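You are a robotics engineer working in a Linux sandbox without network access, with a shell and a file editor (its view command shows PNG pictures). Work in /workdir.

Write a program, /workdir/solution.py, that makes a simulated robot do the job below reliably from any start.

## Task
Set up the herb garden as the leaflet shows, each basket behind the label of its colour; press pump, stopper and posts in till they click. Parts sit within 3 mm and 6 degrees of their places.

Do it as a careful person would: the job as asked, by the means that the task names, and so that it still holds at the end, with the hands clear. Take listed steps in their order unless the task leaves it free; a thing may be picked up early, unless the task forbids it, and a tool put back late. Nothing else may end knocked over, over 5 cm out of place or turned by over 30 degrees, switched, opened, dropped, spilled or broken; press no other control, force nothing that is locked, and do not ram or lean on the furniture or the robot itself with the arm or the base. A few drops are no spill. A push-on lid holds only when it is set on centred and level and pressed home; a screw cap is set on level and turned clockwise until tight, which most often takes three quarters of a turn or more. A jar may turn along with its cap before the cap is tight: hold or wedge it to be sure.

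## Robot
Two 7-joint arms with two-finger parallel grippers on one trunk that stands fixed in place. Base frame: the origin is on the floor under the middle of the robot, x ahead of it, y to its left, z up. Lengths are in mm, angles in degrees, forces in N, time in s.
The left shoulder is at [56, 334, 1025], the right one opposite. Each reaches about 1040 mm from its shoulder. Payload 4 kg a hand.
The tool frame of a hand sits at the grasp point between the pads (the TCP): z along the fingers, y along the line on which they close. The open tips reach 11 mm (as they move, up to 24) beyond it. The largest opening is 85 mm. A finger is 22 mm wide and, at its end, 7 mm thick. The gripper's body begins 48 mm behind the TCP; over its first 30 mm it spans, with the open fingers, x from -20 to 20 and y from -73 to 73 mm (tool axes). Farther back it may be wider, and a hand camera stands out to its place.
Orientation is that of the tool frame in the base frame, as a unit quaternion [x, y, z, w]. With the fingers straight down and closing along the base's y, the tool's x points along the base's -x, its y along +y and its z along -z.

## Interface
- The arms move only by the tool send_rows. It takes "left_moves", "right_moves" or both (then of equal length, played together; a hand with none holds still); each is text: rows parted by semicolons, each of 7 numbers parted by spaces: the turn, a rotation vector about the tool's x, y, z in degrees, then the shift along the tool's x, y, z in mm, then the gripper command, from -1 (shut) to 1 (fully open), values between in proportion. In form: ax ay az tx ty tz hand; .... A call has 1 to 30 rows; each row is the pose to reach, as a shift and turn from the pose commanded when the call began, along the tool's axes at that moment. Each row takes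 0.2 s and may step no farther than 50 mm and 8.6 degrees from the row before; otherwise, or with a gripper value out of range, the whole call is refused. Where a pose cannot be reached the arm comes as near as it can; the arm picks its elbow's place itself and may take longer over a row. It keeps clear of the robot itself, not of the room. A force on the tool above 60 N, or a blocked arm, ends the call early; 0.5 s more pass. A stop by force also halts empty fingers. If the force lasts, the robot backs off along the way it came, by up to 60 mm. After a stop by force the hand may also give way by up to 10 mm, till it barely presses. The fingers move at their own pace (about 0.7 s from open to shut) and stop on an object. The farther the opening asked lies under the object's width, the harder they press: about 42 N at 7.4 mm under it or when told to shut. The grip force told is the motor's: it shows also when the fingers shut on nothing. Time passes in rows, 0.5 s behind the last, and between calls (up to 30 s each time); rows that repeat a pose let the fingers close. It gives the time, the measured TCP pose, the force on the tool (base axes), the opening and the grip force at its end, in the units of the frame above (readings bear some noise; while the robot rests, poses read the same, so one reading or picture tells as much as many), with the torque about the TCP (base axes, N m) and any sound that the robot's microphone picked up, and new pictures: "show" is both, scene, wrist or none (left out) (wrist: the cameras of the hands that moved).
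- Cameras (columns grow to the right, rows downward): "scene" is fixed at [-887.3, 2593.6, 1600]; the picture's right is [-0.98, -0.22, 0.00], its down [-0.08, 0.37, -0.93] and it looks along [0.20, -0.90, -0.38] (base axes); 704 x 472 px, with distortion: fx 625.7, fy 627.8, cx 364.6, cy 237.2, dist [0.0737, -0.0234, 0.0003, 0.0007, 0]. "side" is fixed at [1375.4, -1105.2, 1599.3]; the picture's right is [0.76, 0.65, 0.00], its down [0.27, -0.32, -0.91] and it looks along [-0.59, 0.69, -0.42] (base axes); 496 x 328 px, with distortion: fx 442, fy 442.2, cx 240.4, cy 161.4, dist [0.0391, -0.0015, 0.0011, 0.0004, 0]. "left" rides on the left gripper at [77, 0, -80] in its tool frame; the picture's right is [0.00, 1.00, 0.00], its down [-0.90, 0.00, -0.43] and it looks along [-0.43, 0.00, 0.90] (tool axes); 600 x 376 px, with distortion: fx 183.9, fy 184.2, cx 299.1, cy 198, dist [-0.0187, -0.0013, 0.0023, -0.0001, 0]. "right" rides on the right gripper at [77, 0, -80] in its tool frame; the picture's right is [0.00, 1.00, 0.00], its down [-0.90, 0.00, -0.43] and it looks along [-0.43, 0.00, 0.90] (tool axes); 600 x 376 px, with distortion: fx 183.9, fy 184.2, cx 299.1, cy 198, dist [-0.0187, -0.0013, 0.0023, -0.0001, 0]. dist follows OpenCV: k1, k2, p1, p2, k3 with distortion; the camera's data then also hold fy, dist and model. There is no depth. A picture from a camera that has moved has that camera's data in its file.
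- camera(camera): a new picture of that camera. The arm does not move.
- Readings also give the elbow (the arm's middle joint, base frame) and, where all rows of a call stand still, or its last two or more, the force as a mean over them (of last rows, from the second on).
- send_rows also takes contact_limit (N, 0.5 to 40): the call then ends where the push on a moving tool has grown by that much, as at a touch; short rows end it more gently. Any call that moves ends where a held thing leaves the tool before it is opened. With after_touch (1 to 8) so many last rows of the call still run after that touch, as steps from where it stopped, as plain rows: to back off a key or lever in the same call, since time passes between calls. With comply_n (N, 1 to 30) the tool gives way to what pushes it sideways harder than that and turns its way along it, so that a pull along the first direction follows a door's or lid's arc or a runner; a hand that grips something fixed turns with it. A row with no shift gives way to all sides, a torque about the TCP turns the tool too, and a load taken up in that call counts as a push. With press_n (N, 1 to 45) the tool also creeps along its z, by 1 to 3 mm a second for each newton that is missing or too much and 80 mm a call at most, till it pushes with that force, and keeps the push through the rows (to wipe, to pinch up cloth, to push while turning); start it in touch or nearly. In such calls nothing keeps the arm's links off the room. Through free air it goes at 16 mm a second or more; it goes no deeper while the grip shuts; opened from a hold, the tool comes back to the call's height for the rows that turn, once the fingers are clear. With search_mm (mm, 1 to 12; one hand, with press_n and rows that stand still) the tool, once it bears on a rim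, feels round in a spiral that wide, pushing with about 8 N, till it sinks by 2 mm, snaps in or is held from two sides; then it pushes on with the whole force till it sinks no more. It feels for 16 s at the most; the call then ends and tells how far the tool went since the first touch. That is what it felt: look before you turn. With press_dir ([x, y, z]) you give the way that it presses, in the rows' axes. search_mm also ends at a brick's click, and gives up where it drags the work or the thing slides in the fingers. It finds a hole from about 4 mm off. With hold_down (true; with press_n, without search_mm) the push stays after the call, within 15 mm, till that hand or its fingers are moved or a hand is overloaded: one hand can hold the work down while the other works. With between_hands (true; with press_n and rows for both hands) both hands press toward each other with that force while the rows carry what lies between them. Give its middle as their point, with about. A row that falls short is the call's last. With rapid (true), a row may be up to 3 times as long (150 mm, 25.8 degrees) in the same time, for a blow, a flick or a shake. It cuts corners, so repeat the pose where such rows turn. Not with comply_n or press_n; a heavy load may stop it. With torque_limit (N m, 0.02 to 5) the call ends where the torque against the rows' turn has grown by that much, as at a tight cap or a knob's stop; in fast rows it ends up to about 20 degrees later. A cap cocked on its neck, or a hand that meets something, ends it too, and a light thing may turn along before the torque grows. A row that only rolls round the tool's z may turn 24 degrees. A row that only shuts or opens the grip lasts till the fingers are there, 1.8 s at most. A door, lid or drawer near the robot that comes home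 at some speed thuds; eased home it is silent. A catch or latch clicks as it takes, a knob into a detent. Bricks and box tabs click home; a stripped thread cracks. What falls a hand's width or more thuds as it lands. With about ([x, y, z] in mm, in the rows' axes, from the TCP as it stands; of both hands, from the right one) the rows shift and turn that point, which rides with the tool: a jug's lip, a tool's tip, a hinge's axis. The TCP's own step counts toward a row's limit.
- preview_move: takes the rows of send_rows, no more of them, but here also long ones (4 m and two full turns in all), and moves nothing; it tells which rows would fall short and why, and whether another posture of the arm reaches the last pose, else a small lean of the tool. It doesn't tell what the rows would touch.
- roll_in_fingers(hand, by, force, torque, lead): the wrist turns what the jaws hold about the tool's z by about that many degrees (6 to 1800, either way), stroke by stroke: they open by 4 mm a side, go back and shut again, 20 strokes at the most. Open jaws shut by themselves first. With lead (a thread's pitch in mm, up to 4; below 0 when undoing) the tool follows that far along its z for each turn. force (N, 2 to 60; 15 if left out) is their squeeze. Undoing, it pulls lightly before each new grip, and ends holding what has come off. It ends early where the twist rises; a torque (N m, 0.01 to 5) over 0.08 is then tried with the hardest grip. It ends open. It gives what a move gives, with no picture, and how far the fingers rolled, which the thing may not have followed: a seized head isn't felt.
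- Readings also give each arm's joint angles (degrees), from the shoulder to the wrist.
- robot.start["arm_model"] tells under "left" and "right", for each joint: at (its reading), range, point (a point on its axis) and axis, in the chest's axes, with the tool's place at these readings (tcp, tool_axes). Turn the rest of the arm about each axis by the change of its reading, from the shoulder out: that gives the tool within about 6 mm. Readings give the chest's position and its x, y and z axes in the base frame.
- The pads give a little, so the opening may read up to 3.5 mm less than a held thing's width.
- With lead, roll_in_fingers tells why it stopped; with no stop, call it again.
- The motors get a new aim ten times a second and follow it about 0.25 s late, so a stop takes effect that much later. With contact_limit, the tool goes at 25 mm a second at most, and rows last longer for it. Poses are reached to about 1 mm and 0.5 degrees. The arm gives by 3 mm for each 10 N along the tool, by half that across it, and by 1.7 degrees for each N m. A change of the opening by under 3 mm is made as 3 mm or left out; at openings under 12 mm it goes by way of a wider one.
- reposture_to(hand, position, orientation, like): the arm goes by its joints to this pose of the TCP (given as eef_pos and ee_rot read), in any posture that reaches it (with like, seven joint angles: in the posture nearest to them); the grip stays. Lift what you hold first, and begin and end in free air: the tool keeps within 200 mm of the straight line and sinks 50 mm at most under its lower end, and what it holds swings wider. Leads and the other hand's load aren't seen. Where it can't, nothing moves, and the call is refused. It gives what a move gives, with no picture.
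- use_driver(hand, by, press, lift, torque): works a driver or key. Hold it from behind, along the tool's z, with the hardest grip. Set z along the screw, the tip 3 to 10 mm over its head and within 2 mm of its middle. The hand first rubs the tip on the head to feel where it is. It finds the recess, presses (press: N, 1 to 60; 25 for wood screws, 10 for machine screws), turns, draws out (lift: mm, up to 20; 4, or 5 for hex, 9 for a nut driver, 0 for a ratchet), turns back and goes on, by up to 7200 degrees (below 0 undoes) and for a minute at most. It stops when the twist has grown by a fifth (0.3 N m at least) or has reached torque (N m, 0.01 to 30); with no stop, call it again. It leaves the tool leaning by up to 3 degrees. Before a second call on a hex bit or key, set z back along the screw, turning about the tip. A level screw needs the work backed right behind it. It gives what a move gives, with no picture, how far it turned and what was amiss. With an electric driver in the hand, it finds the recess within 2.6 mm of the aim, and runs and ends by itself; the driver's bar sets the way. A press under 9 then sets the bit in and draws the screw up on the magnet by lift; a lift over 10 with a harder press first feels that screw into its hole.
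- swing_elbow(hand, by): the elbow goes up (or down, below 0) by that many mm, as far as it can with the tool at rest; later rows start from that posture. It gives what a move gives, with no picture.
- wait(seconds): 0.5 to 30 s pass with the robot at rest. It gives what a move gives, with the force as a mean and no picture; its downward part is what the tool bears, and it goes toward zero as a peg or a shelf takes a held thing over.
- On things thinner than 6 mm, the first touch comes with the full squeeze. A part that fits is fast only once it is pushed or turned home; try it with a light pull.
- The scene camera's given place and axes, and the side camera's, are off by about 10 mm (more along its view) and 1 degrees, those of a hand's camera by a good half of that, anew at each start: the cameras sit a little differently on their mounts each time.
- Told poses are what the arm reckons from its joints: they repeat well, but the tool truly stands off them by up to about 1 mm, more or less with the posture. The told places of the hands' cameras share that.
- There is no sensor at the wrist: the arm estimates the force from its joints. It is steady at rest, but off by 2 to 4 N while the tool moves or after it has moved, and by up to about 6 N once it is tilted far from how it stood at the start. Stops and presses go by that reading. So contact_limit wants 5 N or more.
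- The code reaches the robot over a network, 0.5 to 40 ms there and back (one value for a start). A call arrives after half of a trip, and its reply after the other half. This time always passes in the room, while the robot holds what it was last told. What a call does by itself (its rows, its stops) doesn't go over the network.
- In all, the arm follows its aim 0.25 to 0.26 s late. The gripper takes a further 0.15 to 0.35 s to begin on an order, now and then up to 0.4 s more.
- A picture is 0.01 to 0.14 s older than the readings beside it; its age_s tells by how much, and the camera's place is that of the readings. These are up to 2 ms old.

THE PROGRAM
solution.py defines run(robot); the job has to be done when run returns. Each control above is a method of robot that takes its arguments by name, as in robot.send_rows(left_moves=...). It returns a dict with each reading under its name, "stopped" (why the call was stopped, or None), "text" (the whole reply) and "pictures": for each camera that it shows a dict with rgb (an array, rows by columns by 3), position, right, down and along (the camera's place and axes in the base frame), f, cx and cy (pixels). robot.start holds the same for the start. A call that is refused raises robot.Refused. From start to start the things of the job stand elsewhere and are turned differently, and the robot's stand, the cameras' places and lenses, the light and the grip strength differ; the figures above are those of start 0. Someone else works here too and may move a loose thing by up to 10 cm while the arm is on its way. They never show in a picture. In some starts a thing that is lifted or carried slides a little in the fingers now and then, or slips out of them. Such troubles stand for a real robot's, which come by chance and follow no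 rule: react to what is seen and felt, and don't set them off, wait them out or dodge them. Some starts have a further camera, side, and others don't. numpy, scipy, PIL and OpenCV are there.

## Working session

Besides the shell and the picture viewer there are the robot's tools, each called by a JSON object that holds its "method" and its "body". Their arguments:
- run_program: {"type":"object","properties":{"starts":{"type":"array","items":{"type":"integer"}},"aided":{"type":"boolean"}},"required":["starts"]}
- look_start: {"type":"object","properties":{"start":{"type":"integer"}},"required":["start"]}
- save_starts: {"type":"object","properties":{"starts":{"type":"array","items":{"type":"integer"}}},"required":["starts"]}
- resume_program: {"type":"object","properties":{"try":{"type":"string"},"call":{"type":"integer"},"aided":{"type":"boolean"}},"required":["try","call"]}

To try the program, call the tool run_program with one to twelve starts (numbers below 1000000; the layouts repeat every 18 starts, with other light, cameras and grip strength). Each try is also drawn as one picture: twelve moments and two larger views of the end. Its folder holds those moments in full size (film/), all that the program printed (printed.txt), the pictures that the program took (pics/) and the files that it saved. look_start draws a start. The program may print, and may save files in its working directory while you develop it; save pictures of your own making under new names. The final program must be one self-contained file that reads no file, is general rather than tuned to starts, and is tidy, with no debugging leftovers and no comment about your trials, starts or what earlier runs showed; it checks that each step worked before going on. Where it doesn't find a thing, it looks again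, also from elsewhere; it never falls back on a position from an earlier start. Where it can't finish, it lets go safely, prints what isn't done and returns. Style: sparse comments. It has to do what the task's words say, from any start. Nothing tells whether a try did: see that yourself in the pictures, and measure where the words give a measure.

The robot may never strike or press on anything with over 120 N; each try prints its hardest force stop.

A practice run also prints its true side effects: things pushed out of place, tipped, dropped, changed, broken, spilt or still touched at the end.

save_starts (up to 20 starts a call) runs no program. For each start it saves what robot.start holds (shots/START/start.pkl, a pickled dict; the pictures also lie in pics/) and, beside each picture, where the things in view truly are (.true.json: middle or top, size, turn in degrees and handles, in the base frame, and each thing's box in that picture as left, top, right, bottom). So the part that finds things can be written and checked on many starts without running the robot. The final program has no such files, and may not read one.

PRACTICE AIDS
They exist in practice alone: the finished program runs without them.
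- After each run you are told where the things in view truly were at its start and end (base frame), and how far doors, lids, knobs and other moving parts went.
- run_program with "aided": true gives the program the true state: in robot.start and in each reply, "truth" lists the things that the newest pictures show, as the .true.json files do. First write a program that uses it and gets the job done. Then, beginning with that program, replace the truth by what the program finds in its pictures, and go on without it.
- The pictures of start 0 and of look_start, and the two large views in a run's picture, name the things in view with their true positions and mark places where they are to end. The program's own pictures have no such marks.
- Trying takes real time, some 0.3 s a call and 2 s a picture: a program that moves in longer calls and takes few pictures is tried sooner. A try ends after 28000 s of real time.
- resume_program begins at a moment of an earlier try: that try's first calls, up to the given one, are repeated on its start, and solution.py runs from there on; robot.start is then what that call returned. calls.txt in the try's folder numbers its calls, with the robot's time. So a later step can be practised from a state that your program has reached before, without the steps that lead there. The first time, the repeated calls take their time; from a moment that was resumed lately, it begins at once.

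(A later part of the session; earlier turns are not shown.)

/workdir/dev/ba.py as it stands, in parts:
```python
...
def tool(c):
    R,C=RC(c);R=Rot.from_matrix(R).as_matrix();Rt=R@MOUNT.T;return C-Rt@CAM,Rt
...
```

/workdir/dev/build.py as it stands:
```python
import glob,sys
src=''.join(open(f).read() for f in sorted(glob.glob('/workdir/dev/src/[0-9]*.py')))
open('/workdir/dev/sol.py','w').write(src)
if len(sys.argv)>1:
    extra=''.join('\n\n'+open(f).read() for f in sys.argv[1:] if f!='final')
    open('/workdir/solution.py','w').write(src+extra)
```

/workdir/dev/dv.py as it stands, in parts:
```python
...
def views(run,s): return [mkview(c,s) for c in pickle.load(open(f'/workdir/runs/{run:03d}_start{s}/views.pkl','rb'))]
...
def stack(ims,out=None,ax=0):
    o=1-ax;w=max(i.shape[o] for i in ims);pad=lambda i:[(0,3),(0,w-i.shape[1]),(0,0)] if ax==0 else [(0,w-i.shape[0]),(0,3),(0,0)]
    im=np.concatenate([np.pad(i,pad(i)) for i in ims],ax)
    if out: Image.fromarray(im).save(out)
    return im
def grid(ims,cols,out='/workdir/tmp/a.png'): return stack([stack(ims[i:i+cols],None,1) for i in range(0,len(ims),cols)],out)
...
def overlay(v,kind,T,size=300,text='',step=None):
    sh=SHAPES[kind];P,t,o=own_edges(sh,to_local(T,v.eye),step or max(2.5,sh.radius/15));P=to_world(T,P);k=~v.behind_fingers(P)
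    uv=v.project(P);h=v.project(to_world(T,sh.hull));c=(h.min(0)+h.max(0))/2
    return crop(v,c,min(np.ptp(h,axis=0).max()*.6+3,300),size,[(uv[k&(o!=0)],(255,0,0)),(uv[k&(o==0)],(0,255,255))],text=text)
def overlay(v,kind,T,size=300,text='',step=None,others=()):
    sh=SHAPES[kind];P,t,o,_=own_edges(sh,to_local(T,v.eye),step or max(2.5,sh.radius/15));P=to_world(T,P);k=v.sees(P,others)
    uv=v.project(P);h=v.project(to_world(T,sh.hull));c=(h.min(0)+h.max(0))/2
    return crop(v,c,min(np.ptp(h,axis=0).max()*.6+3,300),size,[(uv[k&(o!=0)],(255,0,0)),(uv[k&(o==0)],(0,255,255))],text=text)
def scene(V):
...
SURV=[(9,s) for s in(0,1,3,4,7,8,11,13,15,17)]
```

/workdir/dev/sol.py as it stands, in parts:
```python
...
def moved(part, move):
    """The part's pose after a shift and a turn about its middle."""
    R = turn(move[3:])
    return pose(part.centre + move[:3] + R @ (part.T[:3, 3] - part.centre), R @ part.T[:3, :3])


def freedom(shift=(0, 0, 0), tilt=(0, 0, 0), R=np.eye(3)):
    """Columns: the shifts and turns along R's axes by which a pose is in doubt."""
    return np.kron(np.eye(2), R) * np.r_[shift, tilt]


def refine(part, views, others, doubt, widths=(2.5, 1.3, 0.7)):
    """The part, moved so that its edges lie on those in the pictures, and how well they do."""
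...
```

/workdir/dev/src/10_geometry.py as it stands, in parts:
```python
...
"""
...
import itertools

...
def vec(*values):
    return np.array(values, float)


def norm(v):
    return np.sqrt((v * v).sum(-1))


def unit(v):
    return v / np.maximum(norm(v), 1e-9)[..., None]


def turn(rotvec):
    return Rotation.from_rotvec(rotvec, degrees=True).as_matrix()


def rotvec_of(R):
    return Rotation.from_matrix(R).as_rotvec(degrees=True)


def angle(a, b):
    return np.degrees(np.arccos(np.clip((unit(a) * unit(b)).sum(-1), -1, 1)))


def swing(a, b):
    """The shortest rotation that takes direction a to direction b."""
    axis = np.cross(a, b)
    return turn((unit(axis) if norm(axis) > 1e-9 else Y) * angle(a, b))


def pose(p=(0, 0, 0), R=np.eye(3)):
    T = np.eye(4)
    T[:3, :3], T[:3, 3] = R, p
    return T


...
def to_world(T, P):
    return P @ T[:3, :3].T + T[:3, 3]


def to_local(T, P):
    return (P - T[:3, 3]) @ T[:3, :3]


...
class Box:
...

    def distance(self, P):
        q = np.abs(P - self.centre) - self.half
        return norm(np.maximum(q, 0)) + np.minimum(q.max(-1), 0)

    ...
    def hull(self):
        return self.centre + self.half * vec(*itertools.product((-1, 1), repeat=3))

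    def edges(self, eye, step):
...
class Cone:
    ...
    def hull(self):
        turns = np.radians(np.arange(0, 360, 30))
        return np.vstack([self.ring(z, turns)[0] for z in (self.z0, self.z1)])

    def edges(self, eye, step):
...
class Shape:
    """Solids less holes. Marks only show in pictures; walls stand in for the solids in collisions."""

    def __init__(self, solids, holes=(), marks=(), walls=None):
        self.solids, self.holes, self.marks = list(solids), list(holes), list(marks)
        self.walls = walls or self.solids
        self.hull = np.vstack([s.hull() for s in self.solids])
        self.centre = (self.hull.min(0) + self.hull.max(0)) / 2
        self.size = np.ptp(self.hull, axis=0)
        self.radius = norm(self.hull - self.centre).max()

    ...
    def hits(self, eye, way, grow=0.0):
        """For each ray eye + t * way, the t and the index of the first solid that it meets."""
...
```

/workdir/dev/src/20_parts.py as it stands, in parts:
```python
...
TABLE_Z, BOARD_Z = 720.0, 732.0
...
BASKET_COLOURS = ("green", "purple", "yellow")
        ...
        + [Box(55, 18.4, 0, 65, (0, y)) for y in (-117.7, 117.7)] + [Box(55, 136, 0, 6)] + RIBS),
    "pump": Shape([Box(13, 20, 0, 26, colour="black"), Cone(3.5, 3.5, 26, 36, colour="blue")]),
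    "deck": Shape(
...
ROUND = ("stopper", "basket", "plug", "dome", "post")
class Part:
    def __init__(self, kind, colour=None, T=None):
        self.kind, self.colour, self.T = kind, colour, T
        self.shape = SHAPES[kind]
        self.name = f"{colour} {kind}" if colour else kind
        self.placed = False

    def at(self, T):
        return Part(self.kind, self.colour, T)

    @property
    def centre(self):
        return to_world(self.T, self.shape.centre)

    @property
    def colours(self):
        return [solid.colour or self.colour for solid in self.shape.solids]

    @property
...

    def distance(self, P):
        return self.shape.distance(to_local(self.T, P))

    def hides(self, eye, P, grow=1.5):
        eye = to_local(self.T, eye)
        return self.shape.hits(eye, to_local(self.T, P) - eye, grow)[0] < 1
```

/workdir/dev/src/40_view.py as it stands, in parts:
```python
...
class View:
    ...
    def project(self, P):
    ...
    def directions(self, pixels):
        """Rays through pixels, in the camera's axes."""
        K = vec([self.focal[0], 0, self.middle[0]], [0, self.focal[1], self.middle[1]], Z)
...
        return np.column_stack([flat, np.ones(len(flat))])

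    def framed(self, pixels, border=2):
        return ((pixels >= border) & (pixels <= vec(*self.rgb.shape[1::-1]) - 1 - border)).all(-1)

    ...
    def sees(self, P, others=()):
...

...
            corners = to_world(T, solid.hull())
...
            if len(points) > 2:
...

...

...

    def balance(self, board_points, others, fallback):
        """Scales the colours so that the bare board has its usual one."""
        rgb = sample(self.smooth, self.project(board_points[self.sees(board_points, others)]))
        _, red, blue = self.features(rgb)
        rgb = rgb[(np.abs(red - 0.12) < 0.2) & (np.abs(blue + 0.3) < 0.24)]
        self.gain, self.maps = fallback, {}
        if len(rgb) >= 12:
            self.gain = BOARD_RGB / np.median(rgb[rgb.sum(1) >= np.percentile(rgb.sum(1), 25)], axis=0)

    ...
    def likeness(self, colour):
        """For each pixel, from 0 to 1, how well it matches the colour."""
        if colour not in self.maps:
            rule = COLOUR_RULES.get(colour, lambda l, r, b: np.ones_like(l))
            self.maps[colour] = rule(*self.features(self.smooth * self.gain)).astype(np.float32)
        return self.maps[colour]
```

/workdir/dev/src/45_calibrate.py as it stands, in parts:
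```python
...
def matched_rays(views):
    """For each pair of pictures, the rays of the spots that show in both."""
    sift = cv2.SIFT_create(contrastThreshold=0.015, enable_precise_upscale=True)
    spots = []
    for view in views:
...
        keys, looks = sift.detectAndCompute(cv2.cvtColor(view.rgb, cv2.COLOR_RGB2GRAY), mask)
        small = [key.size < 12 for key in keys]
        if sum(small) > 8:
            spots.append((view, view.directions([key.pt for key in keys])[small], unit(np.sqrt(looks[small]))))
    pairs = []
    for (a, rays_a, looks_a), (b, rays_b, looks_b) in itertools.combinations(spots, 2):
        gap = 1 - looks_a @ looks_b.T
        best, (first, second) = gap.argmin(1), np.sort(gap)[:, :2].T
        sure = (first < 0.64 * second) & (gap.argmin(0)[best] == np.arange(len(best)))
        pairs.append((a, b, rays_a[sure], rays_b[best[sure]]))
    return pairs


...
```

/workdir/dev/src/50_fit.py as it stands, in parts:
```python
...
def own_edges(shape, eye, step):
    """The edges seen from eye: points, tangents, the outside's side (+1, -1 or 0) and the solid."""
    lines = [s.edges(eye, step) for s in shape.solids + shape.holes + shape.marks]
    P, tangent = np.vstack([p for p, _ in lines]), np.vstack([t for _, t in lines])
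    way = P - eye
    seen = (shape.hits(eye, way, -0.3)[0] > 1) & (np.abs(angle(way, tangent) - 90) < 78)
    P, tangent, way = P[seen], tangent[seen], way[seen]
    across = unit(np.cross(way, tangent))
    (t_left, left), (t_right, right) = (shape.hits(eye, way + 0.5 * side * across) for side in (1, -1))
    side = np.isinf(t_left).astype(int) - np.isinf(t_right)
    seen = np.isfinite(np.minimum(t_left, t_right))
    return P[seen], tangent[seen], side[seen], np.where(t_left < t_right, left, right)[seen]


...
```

```bash
cd /workdir/dev && python - <<'EOF'
s=open('src/40_view.py').read()
a=s.index('    def unhidden(self, parts):');b=s.index('    def balance(')
s=s[:a]+'''    def outline(self, T, solids):
        """The mask of the pixels that these solids cover."""
        mask = np.zeros(self.rgb.shape[:2], np.uint8)
        for solid in solids:
            corners = to_world(T, solid.hull())
            points = corners[:, None] + np.linspace(0, 1, 5)[:, None, None, None] * (corners - corners[:, None])
            points = points[to_local(self.camera, points)[..., 2] > 5]
            if len(points) > 2:
                cv2.fillConvexPoly(mask, cv2.convexHull(np.round(self.project(points)).astype(np.int32)), 1)
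        return cv2.dilate(mask, np.ones((3, 3))) > 0

    @functools.cached_property
    def fingers(self):
        return np.any([self.outline(self.tool @ frame, [box]) for frame, box in self.links], axis=0)

    def ranges(self, part):
        """The flat indices of the pixels that show a part, and its distance in each."""
        key = part.kind, part.T.tobytes()
        if key not in self.maps:
            solids = part.shape.solids[part.kind == "board":]
            rows, columns = np.nonzero(self.outline(part.T, solids))
            rays = unit(self.directions(np.column_stack([columns, rows]))) @ self.camera[:3, :3].T
            far = Shape(solids, part.shape.holes).hits(to_local(part.T, self.eye), rays @ part.T[:3, :3], 1.5)[0]
            self.maps[key] = (rows * self.rgb.shape[1] + columns)[np.isfinite(far)], far[np.isfinite(far)]
        return self.maps[key]

'''+s[b:]
s=s.replace('''        flat = cv2.undistortPoints(np.asarray(pixels, float).reshape(-1, 1, 2), K, self.lens)[:, 0]
        return np.column_stack([flat, np.ones(len(flat))])''','''        flat = cv2.undistortPoints(np.vstack([pixels, (0, 0)]).astype(float)[:, None], K, self.lens)[:-1, 0]
        return np.column_stack([flat, np.ones(len(flat))])''')
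open('src/40_view.py','w').write(s)
s=open('src/10_geometry.py').read().replace('import itertools','import functools\nimport itertools');open('src/10_geometry.py','w').write(s)
s=open('src/45_calibrate.py').read().replace('mask = cv2.erode(view.unhidden([]), np.ones((15, 15))).astype(np.uint8)','mask = 1 - cv2.dilate(view.outline(view.tool, [Box(22, 85, -85, 20)]).astype(np.uint8), np.ones((15, 15)))');open('src/45_calibrate.py','w').write(s)
EOF
cat > src/55_find.py <<'EOF'


# ---------------------------------------------------------------- finding a part

WORK_SPACE = vec((470, -640, TABLE_Z - 4), (920, 640, 876))
LOOK_ALIKE = [{"white", "clear"}, {"white", "grey"}, {"grey", "black"}, {"yellow", "gold"}]
# The ways that a part may rest, as turns about its own x and y.
ATTITUDES = {
    "tank": [(0, 0)],
    "deck": [(0, 0), (0, 165)],
    "bar": [(0, 0), (0, 22), (0, 90), (0, 180)],
    "pump": [(0, 0), (0, 90), (90, 0)],
    "stopper": [(0, 0), (0, 60), (0, 120), (0, 180)],
    "basket": [(0, 0), (0, 30), (0, 75), (0, 180)],
    "plug": [(0, 0), (0, 25), (0, 86), (0, 180)],
    "dome": [(0, 0), (0, 25), (0, 90), (0, 180)],
    "post": [(0, 0), (0, 90)],
}


class Volume:
    """A box of space, cut into cells on which the pictures vote by colour."""

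    CELL = 4.0

    def __init__(self, views, low, high):
        axes = [np.arange(a, b, self.CELL, dtype=np.float32) for a, b in zip(low, high)]
        self.views, self.low, self.size = views, vec(*low), tuple(map(len, axes))
        cells = np.stack(np.meshgrid(*axes, indexing="ij"), -1).reshape(-1, 3)
        self.rays = []
        for view in views:
            pixel = np.round(view.project(cells)).astype(np.int32)
            index = (pixel[:, 1] * view.rgb.shape[1] + pixel[:, 0]) * view.framed(pixel, 1)
            self.rays.append((index, norm(cells - view.eye).astype(np.float16)))

    def votes(self, colour, known):
        yes, count = np.zeros((2, np.prod(self.size)), np.float32)
        for view, (index, far) in zip(self.views, self.rays):
            free = np.where(view.fingers, 0, 9999).astype(np.float32).ravel()
            free[0] = 0
            for part in known:
                pixels, distance = view.ranges(part)
                alike = any(c == colour or {c, colour} in LOOK_ALIKE for c in part.colours)
                free[pixels] = 0 if alike else np.minimum(free[pixels], distance)
            seen = far < free.take(index)
            yes += seen * view.likeness(colour).take(index)
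            count += seen
        return (yes / (count + 0.15 * len(self.views))).reshape(self.size)

    def guesses(self, part, known, places):
        """Poses of the part that fit the votes: at the best few places, one for each way to rest."""
        shape, key = part.shape, part.key_colour
        inside, outside, anchor = template(part.kind)
        margin = int(norm(outside - anchor).max() / self.CELL) + 2
        votes = self.votes(key, known)
        stride = 2 if shape.radius > 100 else 1
        coarse = votes[::stride, ::stride, ::stride]
        best = np.argsort(-ndimage.uniform_filter(coarse, 3), axis=None)[:12000 if stride > 1 else 2500]
        cells = np.column_stack(np.unravel_index(best, coarse.shape)) * stride
        votes = np.pad(votes, margin)
        steps = np.array(votes.strides) // votes.itemsize
        start, centres = ((cells + margin) @ steps)[:, None], self.low + cells * self.CELL
        tables = []
        for tilt in ATTITUDES[part.kind]:
            turns = [turn(yaw * Z) @ turn((*tilt, 0)) for yaw in yaws(part.kind, tilt)]
            scores = []
            for R in turns:
                mean = [votes.take(start + np.round((P - anchor) @ R.T / self.CELL).astype(int) @ steps).mean(1)
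                        for P in (inside, outside)]
                foot = centres[:, 2] + ((shape.hull - anchor) @ R[2]).min()
                scores.append(mean[0] - mean[1] - 0.02 * np.maximum(TABLE_Z - 2 - foot, 0))
            tables.append((turns, np.array(scores)))
        left, found = np.max([scores.max(0) for _, scores in tables], axis=0), []
        for _ in range(places):
            near = norm(centres - centres[left.argmax()]) < min(shape.radius, 40)
            top = left.max()
            for turns, scores in tables:
                i, j = np.unravel_index(np.where(near, scores, -1).argmax(), scores.shape)
                if scores[i, j] > max(0.7 * top, 0.03):
                    found.append(pose(centres[j] - turns[i] @ anchor, turns[i]))
            left[near] = -1
            if left.max() < 0.5 * top:
                break
        return found


def yaws(kind, tilt):
    if kind == "tank":
        return range(-40, 41, 4)
    if kind in ROUND and tilt[1] % 180 == 0:
        return [0]
    return range(0, 180 if kind in ("deck", "pump") else 360, {"deck": 6, "bar": 5, "post": 6}.get(kind, 15))


@functools.cache
def template(kind):
    """Points inside the part's key colour, points round about it, and its middle."""
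    part = Part(kind, "green")
    body = Shape([s for s, c in zip(part.shape.solids, part.colours) if c == part.key_colour])
    P = body.centre + (body.size + 18) * np.random.default_rng(0).uniform(-0.5, 0.5, (4000, 3))
    distance = body.distance(P)
    return P[distance < 0][:90], P[(distance > 3) & (distance < 9)][:130], body.centre


def find(part, volume, known, places=3):
    """All likely poses of the part, fitted to the pictures, the best first."""
    tries = []
    for T in volume.guesses(part, known, places):
        tries.append(T)
        if part.kind in ("deck", "pump"):
            tries.append(moved(part.at(T), 180 * np.r_[0, 0, 0, Z]))
    fits = [refine(part.at(T), volume.views, known, freedom((6, 6, 6), (10, 10, 10)), (4, 2.5, 1.3, 0.7)) for T in tries]
    return sorted(fits, key=lambda fit: -fit.score)
EOF
python - <<'EOF'
s=open('/workdir/dev/src/20_parts.py').read()
s=s.replace('''    def distance(self, P):
        return self.shape.distance(to_local(self.T, P))''','''    @property
    def key_colour(self):
        return "gold" if self.kind == "post" else self.colours[0]

    def distance(self, P):
        return self.shape.distance(to_local(self.T, P))''')
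open('/workdir/dev/src/20_parts.py','w').write(s)
EOF
cat > t_find.py <<'EOF'
from dv import *
ORDER=[('tank',None),('deck',None),('bar',None)]+[('basket',c) for c in BASKET_COLOURS]+[('pump',None),('stopper',None)]+[('plug',None)]*3+[('dome',None)]*3+[('post',None)]*2
for run,s in SURV:
    if len(sys.argv)>1 and str(s) not in sys.argv[1:]: continue
    V=views(run,s);S=scene(V);balance(V,S);t=time.time();vol=Volume(V,*WORK_SPACE);known=[];print('start',s,'%.1f'%(time.time()-t))
    for k,c in ORDER:
        t=time.time();F=find(Part(k,c),vol,known)
        if not F: print('   none',k);continue
        r=F[0];p=min([p for p in S if p.kind==k and p.colour==c],key=lambda p:norm(p.centre-r.centre));known.append(r)
        if k=='tank': known.append(Part('board',None,r.T@pose((-84,0,-12))))
        print('  ',r.name.ljust(14),r.centre-p.centre,'tilt %.0f/%d'%(angle(r.T[:3,2],Z),p.truth['tilt']),'' if k in ROUND else 'rot %.1f'%norm(rotvec_of(r.T[:3,:3]@p.T[:3,:3].T)),' '.join('%.2f(%d,%d)'%(f.score,norm(f.centre-r.centre),angle(f.T[:3,2],Z)) for f in F[:6]),len(F),'%.1fs'%(time.time()-t))
EOF
python t_find.py 7 17
```

```text
start 7 1.8
   tank           [  1.86 -41.89 -15.03] tilt 13/0 rot 13.3 0.13(0,12) 0.09(32,3) 0.09(97,3) 3 1.1s
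   deck           [ 1.12  0.85 -0.53] tilt 1/0 rot 0.9 0.57(0,0) 0.31(0,1) 0.18(67,9) 0.17(39,8) 0.15(37,5) 0.13(71,6) 6 2.5s
   bar            [ 342.06 -262.16   10.16] tilt 122/0 rot 179.0 0.56(0,122) 0.55(2,122) 0.36(139,66) 0.30(136,40) 0.29(74,42) 5 2.9s
   green basket   [ 1.53 -0.61 -1.06] tilt 2/0  0.67(0,1) 0.67(0,1) 0.67(0,1) 0.67(0,1) 0.48(27,173) 0.48(27,173) 12 1.9s
   purple basket  [ 1.13 -0.61 -0.96] tilt 1/0  0.67(0,1) 0.67(0,1) 0.67(0,1) 0.49(27,175) 0.49(27,175) 0.49(27,177) 12 1.9s
   yellow basket  [ 1.2   0.09 -0.74] tilt 2/0  0.65(0,1) 0.65(0,1) 0.42(6,26) 0.42(6,26) 0.38(5,164) 0.38(5,164) 11 1.7s
   pump           [ 1.15  0.79 -1.2 ] tilt 3/0 rot 179.2 0.53(0,3) 0.53(0,3) 0.39(7,86) 0.36(7,92) 0.31(6,73) 0.31(244,131) 18 2.4s
   stopper        [ 1.26  0.82 -1.01] tilt 3/0  0.79(0,2) 0.79(0,2) 0.79(0,2) 0.61(4,169) 0.60(4,169) 0.60(4,169) 12 1.5s
   plug           [ 0.99 -0.66 -0.53] tilt 0/0  0.63(0,0) 0.63(0,0) 0.58(245,0) 0.58(245,1) 0.58(244,88) 0.43(244,169) 8 1.0s
   plug           [ 0.75  0.21 -0.33] tilt 1/0  0.58(0,0) 0.58(0,1) 0.58(155,88) 0.43(2,169) 0.21(526,88) 0.19(11,97) 9 1.0s
   plug           [ 0.41 -0.35  0.49] tilt 88/84  0.58(0,88) 0.21(660,88) 0.18(747,85) 0.16(647,169) 0.16(648,2) 0.15(645,25) 8 0.8s
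   dome           [ 0.8   0.17 -0.57] tilt 1/0  0.58(0,0) 0.58(198,1) 0.56(0,8) 0.51(198,11) 0.45(7,178) 0.43(198,179) 12 1.8s
   dome           [ 0.79 -0.09 -0.56] tilt 1/0  0.58(0,1) 0.51(0,11) 0.43(7,179) 0.40(4,98) 0.33(440,20) 0.30(454,87) 12 1.8s
   dome           [ 12.84 350.62  -7.98] tilt 96/0  0.45(0,95) 0.33(107,20) 0.30(94,87) 0.29(13,178) 0.28(92,162) 0.27(609,160) 11 1.6s
   post           [ 0.93 -0.73  0.04] tilt 0/0  0.54(0,0) 0.49(75,0) 0.34(358,88) 0.23(75,91) 0.19(86,91) 5 1.2s
   post           [ 1.48 -0.39 -0.34] tilt 1/0  0.49(0,0) 0.34(307,88) 0.23(87,91) 0.15(279,87) 4 0.9s
start 17 1.8
   tank           [  5.03 -46.26 -12.88] tilt 14/0 rot 14.3 0.16(0,14) 0.12(11,10) 0.09(96,5) 3 1.1s
   deck           [ 1.02  0.94 -0.03] tilt 1/0 rot 0.7 0.47(0,0) 0.19(12,6) 0.13(35,6) 0.12(51,4) 0.11(38,4) 0.11(32,3) 8 3.2s
   bar            [ 0.09  1.69 -0.64] tilt 159/23 rot 158.8 0.67(0,158) 0.65(0,21) 0.65(0,21) 0.65(0,21) 0.65(0,21) 0.52(7,77) 10 4.3s
   green basket   [0.73 1.97 0.12] tilt 1/0  0.53(0,0) 0.53(0,0) 0.53(0,0) 0.40(28,174) 0.40(28,174) 0.36(7,28) 12 2.0s
   purple basket  [1.07 2.12 0.01] tilt 1/0  0.55(0,0) 0.55(0,0) 0.55(0,0) 0.47(8,156) 0.42(27,178) 0.42(27,178) 12 2.0s
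   yellow basket  [1.21 2.86 0.52] tilt 2/0  0.60(0,2) 0.60(0,2) 0.60(0,2) 0.42(8,24) 0.42(8,24) 0.42(8,24) 12 2.1s
   pump           [ 0.52  1.1  -0.63] tilt 89/90 rot 177.0 0.41(0,89) 0.33(7,3) 0.33(7,3) 0.32(10,90) 0.26(463,107) 0.26(9,87) 14 2.1s
   stopper        [ 0.8   1.35 -0.11] tilt 2/0  0.60(0,2) 0.60(0,2) 0.60(0,2) 0.50(7,168) 0.50(7,168) 0.50(7,168) 12 1.8s
   plug           [0.76 2.06 0.15] tilt 1/0  0.58(0,1) 0.57(0,1) 0.55(191,0) 0.55(191,0) 0.35(3,170) 0.35(191,173) 11 1.3s
   plug           [ 1.25  3.07 -0.09] tilt 2/0  0.67(0,1) 0.66(0,0) 0.55(198,0) 0.55(198,0) 0.40(3,167) 0.36(21,77) 12 1.3s
   plug           [0.52 1.85 0.47] tilt 1/0  0.55(0,0) 0.55(0,0) 0.35(5,173) 0.24(437,19) 0.24(21,96) 0.23(440,164) 11 1.1s
   dome           [ 0.95  1.94 -0.13] tilt 2/0  0.43(0,1) 0.39(0,11) 0.37(231,177) 0.37(108,6) 0.37(108,4) 0.32(7,177) 12 1.8s
   dome           [  0.53   2.38 -11.28] tilt 9/180  0.45(0,9) 0.37(12,177) 0.37(12,177) 0.37(322,6) 0.37(323,4) 0.29(19,3) 12 1.6s
   dome           [0.47 2.04 0.1 ] tilt 7/0  0.37(0,6) 0.37(0,4) 0.29(5,111) 0.28(7,175) 0.26(382,2) 0.23(384,48) 12 1.8s
   post           [0.95 2.05 1.05] tilt 0/0  0.49(0,0) 0.46(74,0) 0.25(336,90) 0.18(67,90) 0.15(84,91) 5 1.1s
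   post           [0.46 1.94 1.52] tilt 0/0  0.46(0,0) 0.25(295,90) 0.18(85,90) 0.17(225,86) 4 0.8s
```

```bash
cd /workdir/dev && cat > t_ov.py <<'EOF'
from dv import *
kind=sys.argv[1];ims=[]
C=[]
for run,s in [(r,0) for r in range(10,16)]+SURV:
    V=views(run,s)
    for i,v in enumerate(V):
        for p in scene([v]):
            if p.kind==kind and (p.truth['tilt'] in (0,180) or kind=='pump' and p.truth['tilt']==90):
                if p.truth['tilt']==180: p.T=pose(p.T[:3,3]+[0,0,0],np.diag([1.,-1,-1]));p.T[2,3]=p.truth['foot_top_z'][1]
                if v.sees(p.centre[None])[0]: C.append((norm(p.centre-v.eye)-150*(p.truth['tilt']==180),run,s,i,v,p))
C.sort(key=lambda c:c[0]);n=int(sys.argv[2]);k=int(sys.argv[3])
for d,run,s,i,v,p in C[:n*k:k]:
    r=refine(p,[v],[],freedom((1,1,.3),(.1,.1,.5)))
    ims.append(overlay(v,kind,r.T,300,'%d/%d/%d d%d el%d s%.2f'%(run,s,i,d,90-angle(v.eye-p.centre,Z),r.score)))
grid(ims,4)
EOF
python t_ov.py dome 12 2
```

```text
(no output)
```

View /workdir/tmp/a.png

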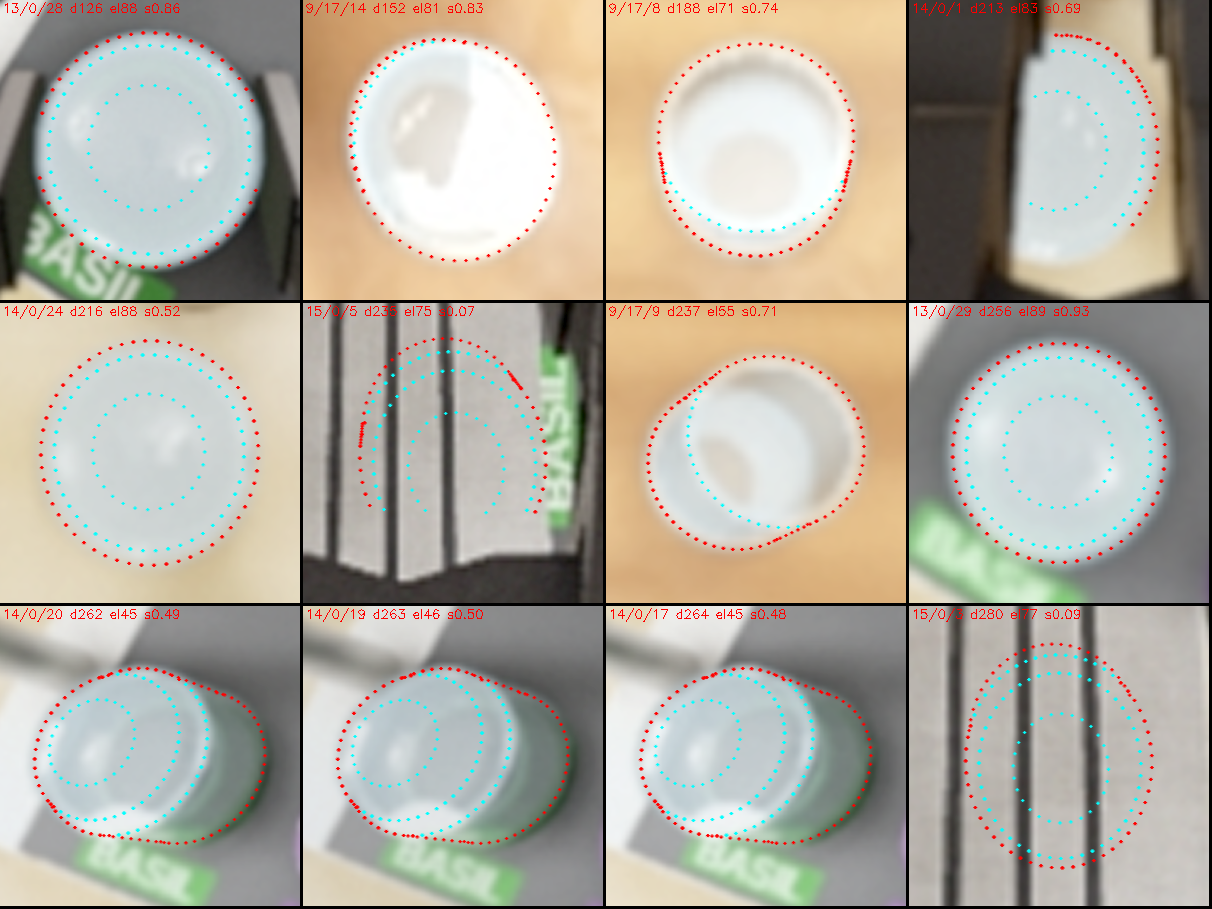

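```bash
cd /workdir/dev && python - <<'EOF'
s=open('src/55_find.py').read()
a=s.index('@functools.cache\ndef template')
s=s[:a]+'''@functools.cache
def template(kind):
    """Points inside the part's key colour, points round about it, and the innermost one."""
    part = Part(kind, "green")
    body = Shape([s for s, c in zip(part.shape.solids, part.colours) if c == part.key_colour])
    P = body.centre + (body.size + 18) * np.random.default_rng(0).uniform(-0.5, 0.5, (4000, 3))
    if kind == "tank":
        body, P[:, 2] = part.shape, body.size[2] - 2
    distance = body.distance(P * (1, 1, 0.7 if kind == "tank" else 1))
    anchor = P[np.argmin(distance + 0.1 * norm(P - body.centre))]
    return P[distance < 0][:90], P[(distance > 3) & (distance < 9)][:130], anchor


def support_gap(part, known):
    """How far the part floats over what could bear it; below 0 where it sinks in."""
    P = to_world(part.T, part.shape.skin)
    gaps = [P[:, 2].min() - TABLE_Z]
    for other in known:
        if other.kind in ("board", "tank", "deck", "bar"):
            walls = other.shape.walls[:1] if other.kind == "board" else other.shape.walls
            gaps += [wall.distance(to_local(other.T, P)).min() for wall in walls]
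    return min(gaps)


def merit(fit, known):
    gap = 0 if fit.kind == "tank" else abs(support_gap(fit, known))
    return (fit.score - 0.2 - min(0.04 * max(gap - 2.5, 0), 0.3)) * np.sqrt(fit.count)


def levelled(fit, views, known):
    """The fit set flat on one of its faces, where the pictures bear that out."""
    up = fit.T[2, :3]
    flat = np.round(up) * (Z if fit.kind in ROUND else 1)
    if flat.any() and angle(up, flat) < 12:
        start = fit.at(moved(fit, np.r_[0, 0, 0, rotvec_of(swing(fit.T[:3, :3] @ flat, Z))]))
        level = refine(start, views, known, freedom((3, 3, 3), (0, 0, 3)), (1.3, 0.7))
        if level.score > 0.93 * fit.score:
            return level
    return fit


def find(part, volume, known, places=3, guesses=()):
    """The likely poses of the part, fitted to the pictures, the best first."""
    tries = list(guesses)
    for T in volume.guesses(part, known, places):
        tries.append(T)
        if part.kind in ("deck", "pump"):
            tries.append(moved(part.at(T), 180 * np.r_[0, 0, 0, Z]))
    fits = [refine(part.at(T), volume.views, known, freedom((6, 6, 6), (10, 10, 10)), (4, 2.5, 1.3, 0.7)) for T in tries]
    return sorted(fits, key=lambda fit: -merit(fit, known))
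'''
s=s.replace('''                scores.append(mean[0] - mean[1] - 0.02 * np.maximum(TABLE_Z - 2 - foot, 0))''','''                sunk = np.abs(foot - BOARD_Z) if part.kind == "tank" else TABLE_Z - foot
                scores.append(mean[0] - mean[1] - 0.02 * np.maximum(sunk - 3, 0))''')
s=s.replace('''        best = np.argsort(-ndimage.uniform_filter(coarse, 3), axis=None)''','''        best = np.argsort(-coarse - ndimage.uniform_filter(coarse, 3), axis=None)''')
s=s.replace('''            near = norm(centres - centres[left.argmax()]) < min(shape.radius, 40)''','''            near = norm(centres - centres[left.argmax()]) < max(min(shape.radius, 40), 22)''')
open('src/55_find.py','w').write(s)
s=open('src/10_geometry.py').read()
s=s.replace('''    def distance(self, P):
        return np.min([s.distance(P) for s in self.walls], axis=0)
''','''    @functools.cached_property
    def skin(self):
        """Points on the solids' edges and sides."""
        eyes = self.centre + 1000 * vec(X, Y)
        return np.vstack([self.hull] + [s.edges(eye, 7)[0] for s in self.solids for eye in eyes[:1 + isinstance(s, Cone)]])

    def distance(self, P):
        return np.min([s.distance(P) for s in self.walls], axis=0)
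''')
open('src/10_geometry.py','w').write(s)
s=open('t_find.py').read()
s=s.replace("r=F[0];","r=levelled(F[0],V,known);M=[merit(f,known) for f in F];alt=[(f,m) for f,m in zip(F,M) if (norm(f.centre-r.centre)>5 and k not in('plug','dome','post')) or (norm(f.centre-r.centre)<30 and (angle(f.T[:3,2],r.T[:3,2])>30))];")
s=s.replace("' '.join('%.2f(%d,%d)'%(f.score,norm(f.centre-r.centre),angle(f.T[:3,2],Z)) for f in F[:6])","'%.2f m%.1f'%(r.score,M[0]),' '.join('%.2f m%.1f(%d,%d)'%(f.score,m,norm(f.centre-r.centre),angle(f.T[:3,2],Z)) for f,m in alt[:1])")
s=s.replace("        print('  ',r.name","        if norm(r.centre-p.centre)>3.5 or abs(angle(r.T[:3,2],Z)-p.truth['tilt'])>4 or alt and alt[0][1]>.8*M[0] or k=='tank': print('  ',r.name")
open('t_find.py','w').write(s)
EOF
(python t_find.py 0 1 3 4 7 > /tmp/f1.txt &  sleep 2; python t_find.py 8 11 13 15 17 > /tmp/f2.txt; wait); cat /tmp/f1.txt /tmp/f2.txt
```

```text
start 0 2.1
   tank           [0.25 1.5  0.2 ] tilt 0/0 rot 0.1 0.57 m30.4 0.19 m-1.0(124,0) 3 2.0s
   deck           [  5.25 -44.29 -15.17] tilt 178/0 rot 178.4 0.20 m-5.7 0.22 m-6.6(48,8) 10 4.6s
start 1 3.3
   tank           [ 0.64  0.96 -0.05] tilt 0/0 rot 0.1 0.60 m32.2 0.21 m0.6(124,0) 3 1.6s
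   bar            [ 0.85 21.03 -0.62] tilt 0/0 rot 180.0 0.67 m32.1 0.63 m31.1(14,0) 10 4.0s
start 3 5.0
   tank           [-1.22 -0.18 -0.14] tilt 0/0 rot 0.0 0.60 m32.4 0.17 m-2.7(161,0) 3 1.7s
   deck           [  5.34 -48.44 -18.07] tilt 180/0 rot 180.0 0.23 m-6.7 0.20 m-7.8(88,9) 8 3.8s
start 4 6.3
   tank           [ 1.14  0.53 -0.7 ] tilt 0/0 rot 0.1 0.57 m29.0 0.10 m-8.1(235,1) 3 1.4s
   deck           [  1.91   0.95 -11.8 ] tilt 180/0 rot 180.0 0.38 m1.9 0.22 m-7.5(6,175) 10 4.0s
   pump           [ 1.82  0.78 -2.9 ] tilt 90/90 rot 180.0 0.48 m7.0 0.46 m5.1(9,92) 18 3.1s
start 7 8.3
   tank           [ 0.99  0.27 -0.54] tilt 0/0 rot 0.0 0.68 m38.6 0.15 m-4.0(236,1) 3 1.5s
   deck           [-4.44 22.83 -0.01] tilt 0/0 rot 0.0 0.24 m-7.7 0.20 m-7.7(7,6) 8 3.8s
   bar            [ 1.12 21.02 -0.59] tilt 0/0 rot 179.9 0.67 m33.5 0.56 m29.3(446,122) 7 4.2s
start 8 3.1
   tank           [ 0.8  -0.54 -0.67] tilt 0/0 rot 0.0 0.66 m37.1 0.15 m-4.0(236,1) 3 1.3s
   deck           [ 1.82  0.26 -2.16] tilt 0/6 rot 0.3 0.37 m11.1 0.23 m-11.5(8,9) 8 3.7s
   bar            [ 281.8  -214.03  -14.32] tilt 139/0 rot 176.5 0.60 m7.3 0.59 m6.4(32,139) 5 4.0s
   pump           [ 0.51 -0.22 -2.39] tilt 90/90 rot 180.0 0.49 m8.1 0.43 m6.9(6,1) 18 2.9s
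start 11 2.8
   tank           [-0.19 -0.15 -0.16] tilt 0/0 rot 0.0 0.57 m30.0 0.18 m-1.6(136,0) 3 1.2s
   deck           [ 7.7   1.97 -3.19] tilt 4/0 rot 7.1 0.26 m-6.0 0.17 m-13.8(33,17) 10 4.4s
   bar            [-13.96  -0.06 -14.71] tilt 90/0 rot 90.0 0.58 m4.0 0.36 m0.9(29,164) 6 3.8s
   dome           [ 0.58 -0.52 -1.1 ] tilt 21/27  0.57 m10.5 0.52 m5.9(7,160) 12 1.8s
   dome           [-0.17  0.36 -3.35] tilt 17/29  0.54 m5.5 0.48 m2.1(7,170) 12 1.8s
start 13 5.3
   tank           [-0.63 -0.57 -0.19] tilt 0/0 rot 0.1 0.60 m31.7 0.13 m-5.4(235,0) 3 1.4s
   deck           [14.7  -1.   -7.18] tilt 8/0 rot 179.8 0.36 m0.8 0.20 m-4.9(50,8) 8 3.6s
   bar            [ 0.17 -0.65 -0.8 ] tilt 0/0 rot 179.6 0.75 m21.0 0.80 m20.4(0,178) 9 4.6s
start 15 5.9
   tank           [-0.39 -1.09 -0.6 ] tilt 0/0 rot 0.1 0.66 m37.8 0.15 m-3.6(236,1) 3 1.3s
   deck           [ 5.63 24.28  6.88] tilt 12/0 rot 177.2 0.19 m-1.1 0.14 m-11.0(24,7) 10 4.4s
   bar            [ 0.32 20.63 -1.08] tilt 0/0 rot 179.9 0.62 m21.1 0.52 m13.5(22,67) 10 4.3s
   dome           [-0.29 -1.03 -1.76] tilt 11/17  0.50 m5.6 0.42 m2.7(7,173) 12 1.7s
start 17 8.0
   tank           [0.06 1.51 0.69] tilt 0/0 rot 0.0 0.54 m28.4 0.12 m-6.2(235,0) 3 1.4s
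   deck           [-24.58  20.01   0.26] tilt 0/0 rot 179.8 0.15 m-3.1 0.13 m-7.3(15,2) 8 3.9s
```

```bash
cd /workdir/dev && python - <<'EOF'
s=open('src/55_find.py').read()
a=s.index('@functools.cache\ndef template');b=s.index('def support_gap')
s=s[:a]+'''@functools.cache
def template(kind, tilt):
    """Points just inside and just outside the sides of the part's key colour, and its innermost point."""
    part = Part(kind, "green")
    body = Shape([s for s, c in zip(part.shape.solids, part.colours) if c == part.key_colour][:1 if kind == "deck" else 3])
    P = body.centre + (body.size + 14) * np.random.default_rng(0).uniform(-0.5, 0.5, (20000, 3))
    if kind == "tank":
        body, P[:, 2] = Shape(part.shape.walls[:4]), 61
    distance = body.distance(P)
    normal = unit(np.stack([body.distance(P + 0.01 * axis) - distance for axis in (X, Y, Z)], -1))
    facing = normal @ turn((*tilt, 0)).T
    shell = (distance > 3) & (distance < 7) & (np.abs(facing[:, 2]) < 0.5)
    picks = np.concatenate([np.flatnonzero(shell & (facing @ side > 0.7))[:24] for side in (X, Y, -X, -Y)])
    anchor = P[np.argmin(distance + 0.1 * norm(P - body.centre))]
    return (P - (distance + 3)[:, None] * normal)[picks], P[picks], anchor


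'''+s[b:]
s=s.replace('''        inside, outside, anchor = template(part.kind)
        margin = int(norm(outside - anchor).max() / self.CELL) + 2
''','''        margin = int((2 * shape.radius + 10) / self.CELL)
''')
s=s.replace('''            turns = [turn(yaw * Z)''','''            inside, outside, anchor = template(part.kind, tilt)
            turns = [turn(yaw * Z)''')
s=s.replace("min(0.04 * max(gap - 2.5, 0), 0.3)","0.04 * max(gap - 2.5, 0)")
open('src/55_find.py','w').write(s)
EOF
(python t_find.py 0 1 3 4 7 > /tmp/f1.txt &  sleep 2; python t_find.py 8 11 13 15 17 > /tmp/f2.txt; wait); cat /tmp/f1.txt /tmp/f2.txt | grep -v tank
```

```text
start 0 4.3
start 1 3.3
start 3 3.4
start 4 2.9
   pump           [ 1.84  0.76 -2.91] tilt 90/90 rot 180.0 0.48 m7.1 0.46 m5.1(9,92) 18 2.9s
start 7 3.3
start 8 4.8
   pump           [ 0.52 -0.22 -2.42] tilt 90/90 rot 180.0 0.49 m8.1 0.43 m6.7(6,2) 18 2.9s
   plug           [-192.16  228.1   -12.22] tilt 169/0  0.17 m-0.8 0.18 m-1.1(6,2) 11 1.5s
start 11 3.5
   dome           [ 0.59 -0.52 -1.14] tilt 21/27  0.57 m10.6 0.51 m5.8(7,160) 12 2.0s
start 13 3.0
start 15 3.3
   dome           [-0.08 -0.24 -3.75] tilt 13/17  0.40 m3.7 0.42 m2.5(5,173) 11 2.3s
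start 17 3.1
   pump           [-3.11 -2.4   3.37] tilt 0/90 rot 179.4 0.35 m2.8 0.29 m0.9(12,87) 18 3.0s
   plug           [-136.72 -168.68  -10.96] tilt 0/0  0.19 m-0.1 0.19 m-0.6(9,170) 12 1.2s
```

```bash
cd /workdir/dev && python t_ov.py pump 12 2 && cp ../tmp/a.png ../tmp/b.png && python - <<'EOF'
from dv import *
ims=[]
for s in (8,17):
    V=views(9,s);S=scene(V);balance(V,S)
    vol=Volume(V,*WORK_SPACE)
    for col,kinds in (('brown',('plug','dome','post')),):
        vt=vol.votes(col,[p for p in S if p.kind not in kinds])
        im=np.uint8(255*vt.max(2))[::-1,::-1];ims.append(cv2.resize(np.dstack([im]*3),None,fx=3,fy=3,interpolation=0))
    print([(p.centre.round()) for p in S if p.kind=='plug'])
stack(ims,'/workdir/tmp/a.png')
EOF
```

```text
[array([ 671., -237.,  756.]), array([ 847., -151.,  744.]), array([ 606., -484.,  744.])]
[array([ 663., -111.,  756.]), array([ 852., -169.,  744.]), array([ 615., -297.,  756.])]
```

View /workdir/tmp/b.png

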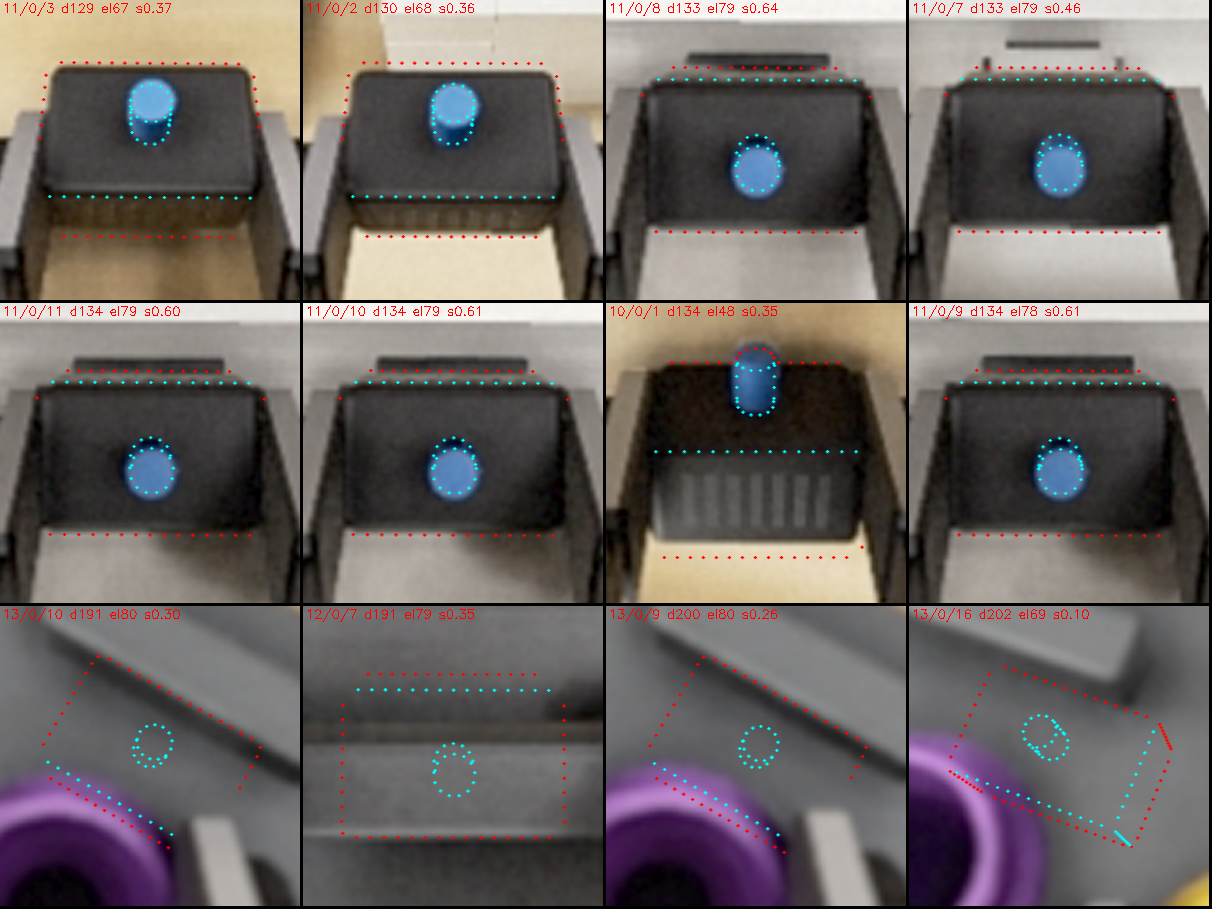

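View /workdir/tmp/a.png

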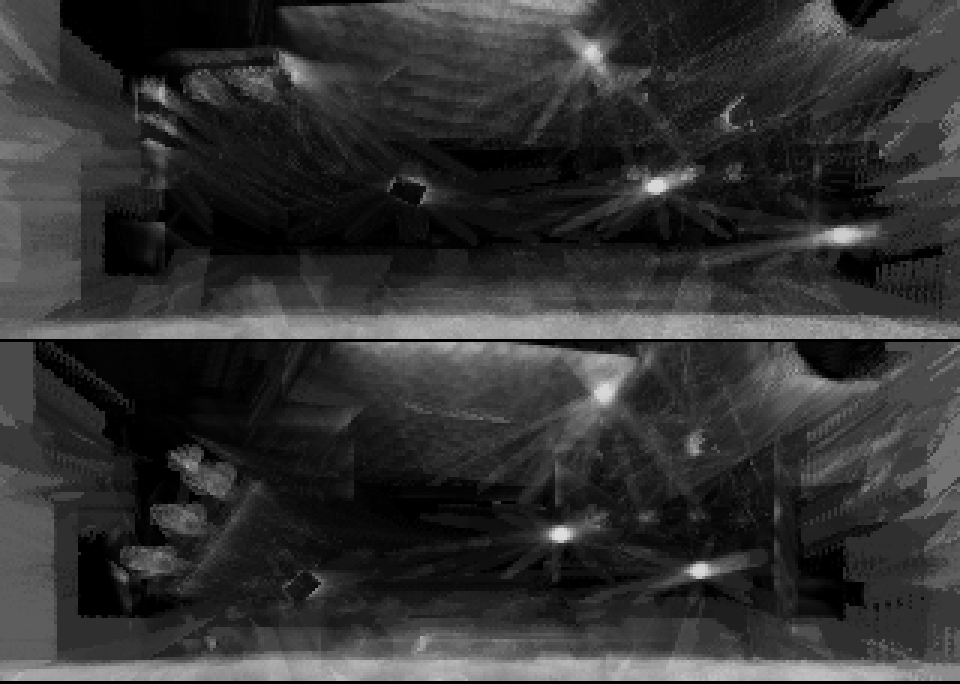

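```bash
cd /workdir/dev && python - <<'EOF'
s=open('src/50_fit.py').read()
s=s.replace('''    seen = np.isfinite(np.minimum(t_left, t_right))
    return P[seen], tangent[seen], side[seen], np.where(t_left < t_right, left, right)[seen]''','''    seen, solid = np.isfinite(np.minimum(t_left, t_right)), np.where(t_left < t_right, left, right)
    P -= ((solid == 0) * side * shape.rounding * (np.abs(across).sum(1) - 1))[:, None] * across
    return P[seen], tangent[seen], side[seen], solid[seen]''')
open('src/50_fit.py','w').write(s)
s=open('src/10_geometry.py').read()
s=s.replace('walls=None):','walls=None, rounding=0):').replace('''        self.walls = walls or self.solids
''','''        self.walls, self.rounding = walls or self.solids, rounding
''')
open('src/10_geometry.py','w').write(s)
s=open('src/20_parts.py').read()
s=s.replace('Cone(3.5, 3.5, 26, 36, colour="blue")]),','Cone(4, 4, 26, 36, colour="blue")], rounding=3),')
open('src/20_parts.py','w').write(s)
s=open('src/55_find.py').read()
s=s.replace('np.argsort(-coarse - ndimage.uniform_filter(coarse, 3), axis=None)','np.argsort(ndimage.uniform_filter(coarse, (1.5 * shape.radius // (stride * self.CELL) + 7,) * 2 + (1,)) - coarse, axis=None)')
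s=s.replace('votes = np.pad(votes, margin)','votes = np.pad(votes, margin, "edge")')
open('src/55_find.py','w').write(s)
EOF
cat > t_ov2.py <<'EOF'
from dv import *
ims=[]
A={r:views(r,0) for r in range(10,16)}
for spec in sys.argv[1:]:
    kind,run,i=spec.split(':')[:3];v=A[int(run)][int(i)];S=scene([v])
    p=min([p for p in S if p.kind==kind],key=lambda p:norm(p.centre-v.tool[:3,3]))
    oth=[o for o in S if o is not p and o.kind!='board']
    r=refine(p,[v],oth,freedom((1.5,1.5,.7),(.1,.1,.5)))
    ims.append(overlay(v,kind,r.T,400,spec+' %s s%.2f'%(v.tag,r.score),others=oth))
grid(ims,3)
EOF
python - <<'EOF'
from dv import *
for r in range(11,16): print(r,' '.join('%d%s:%s'%(i,v.hand[0],v.tag) for i,v in enumerate(views(r,0))))
EOF
```

```text
11 0l:pre 1l:held 2l:carry 3l:down 4l:up 5l:pre 6l:held 7l:over 8l:near 9l:touch 10l:press 11l:press 12l:press 13l:press 14l:press 15l:done
12 0l:pre 1l:held 2l:lift 3r:under 4r:edge 5l:over 6l:near 7l:touch 8l:press 9l:done 10l:pre 11l:held 12l:lift 13r:edge 14l:over 15l:near 16l:touch 17l:press 18l:press 19l:press 20l:done
13 0r:pre 1r:held 2r:over 3r:near 4r:touch 5r:done 6r:pre 7r:held 8r:over 9r:near 10r:touch 11r:done 12r:pre 13r:held 14r:over 15r:near 16r:touch 17r:done 18r:pre 19r:held 20r:over 21r:near 22r:touch 23r:done 24r:pre 25r:held 26r:over 27r:near 28r:touch 29r:done
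14 0r:pre 1r:held 2r:lift 3l:edge 4l:edge2 5r:over 6r:near 7r:touch 8r:press 9r:press 10r:press 11r:done 12r:pre 13r:held 14r:lift 15r:over 16r:near 17r:touch 18r:press 19r:press 20r:press 21r:done 22r:pre 23r:held 24r:pre 25r:held
15 0l:pre 1l:held 2l:lift 3l:over 4l:near 5l:touch 6l:done 7r:pre 8r:held
```

```bash
cd /workdir/dev && python t_ov2.py pump:10:1 deck:12:0 deck:12:6 stopper:12:15 basket:13:3 plug:13:20 post:14:5 bar:15:3 tank:11:7
```

```text
(no output)
```

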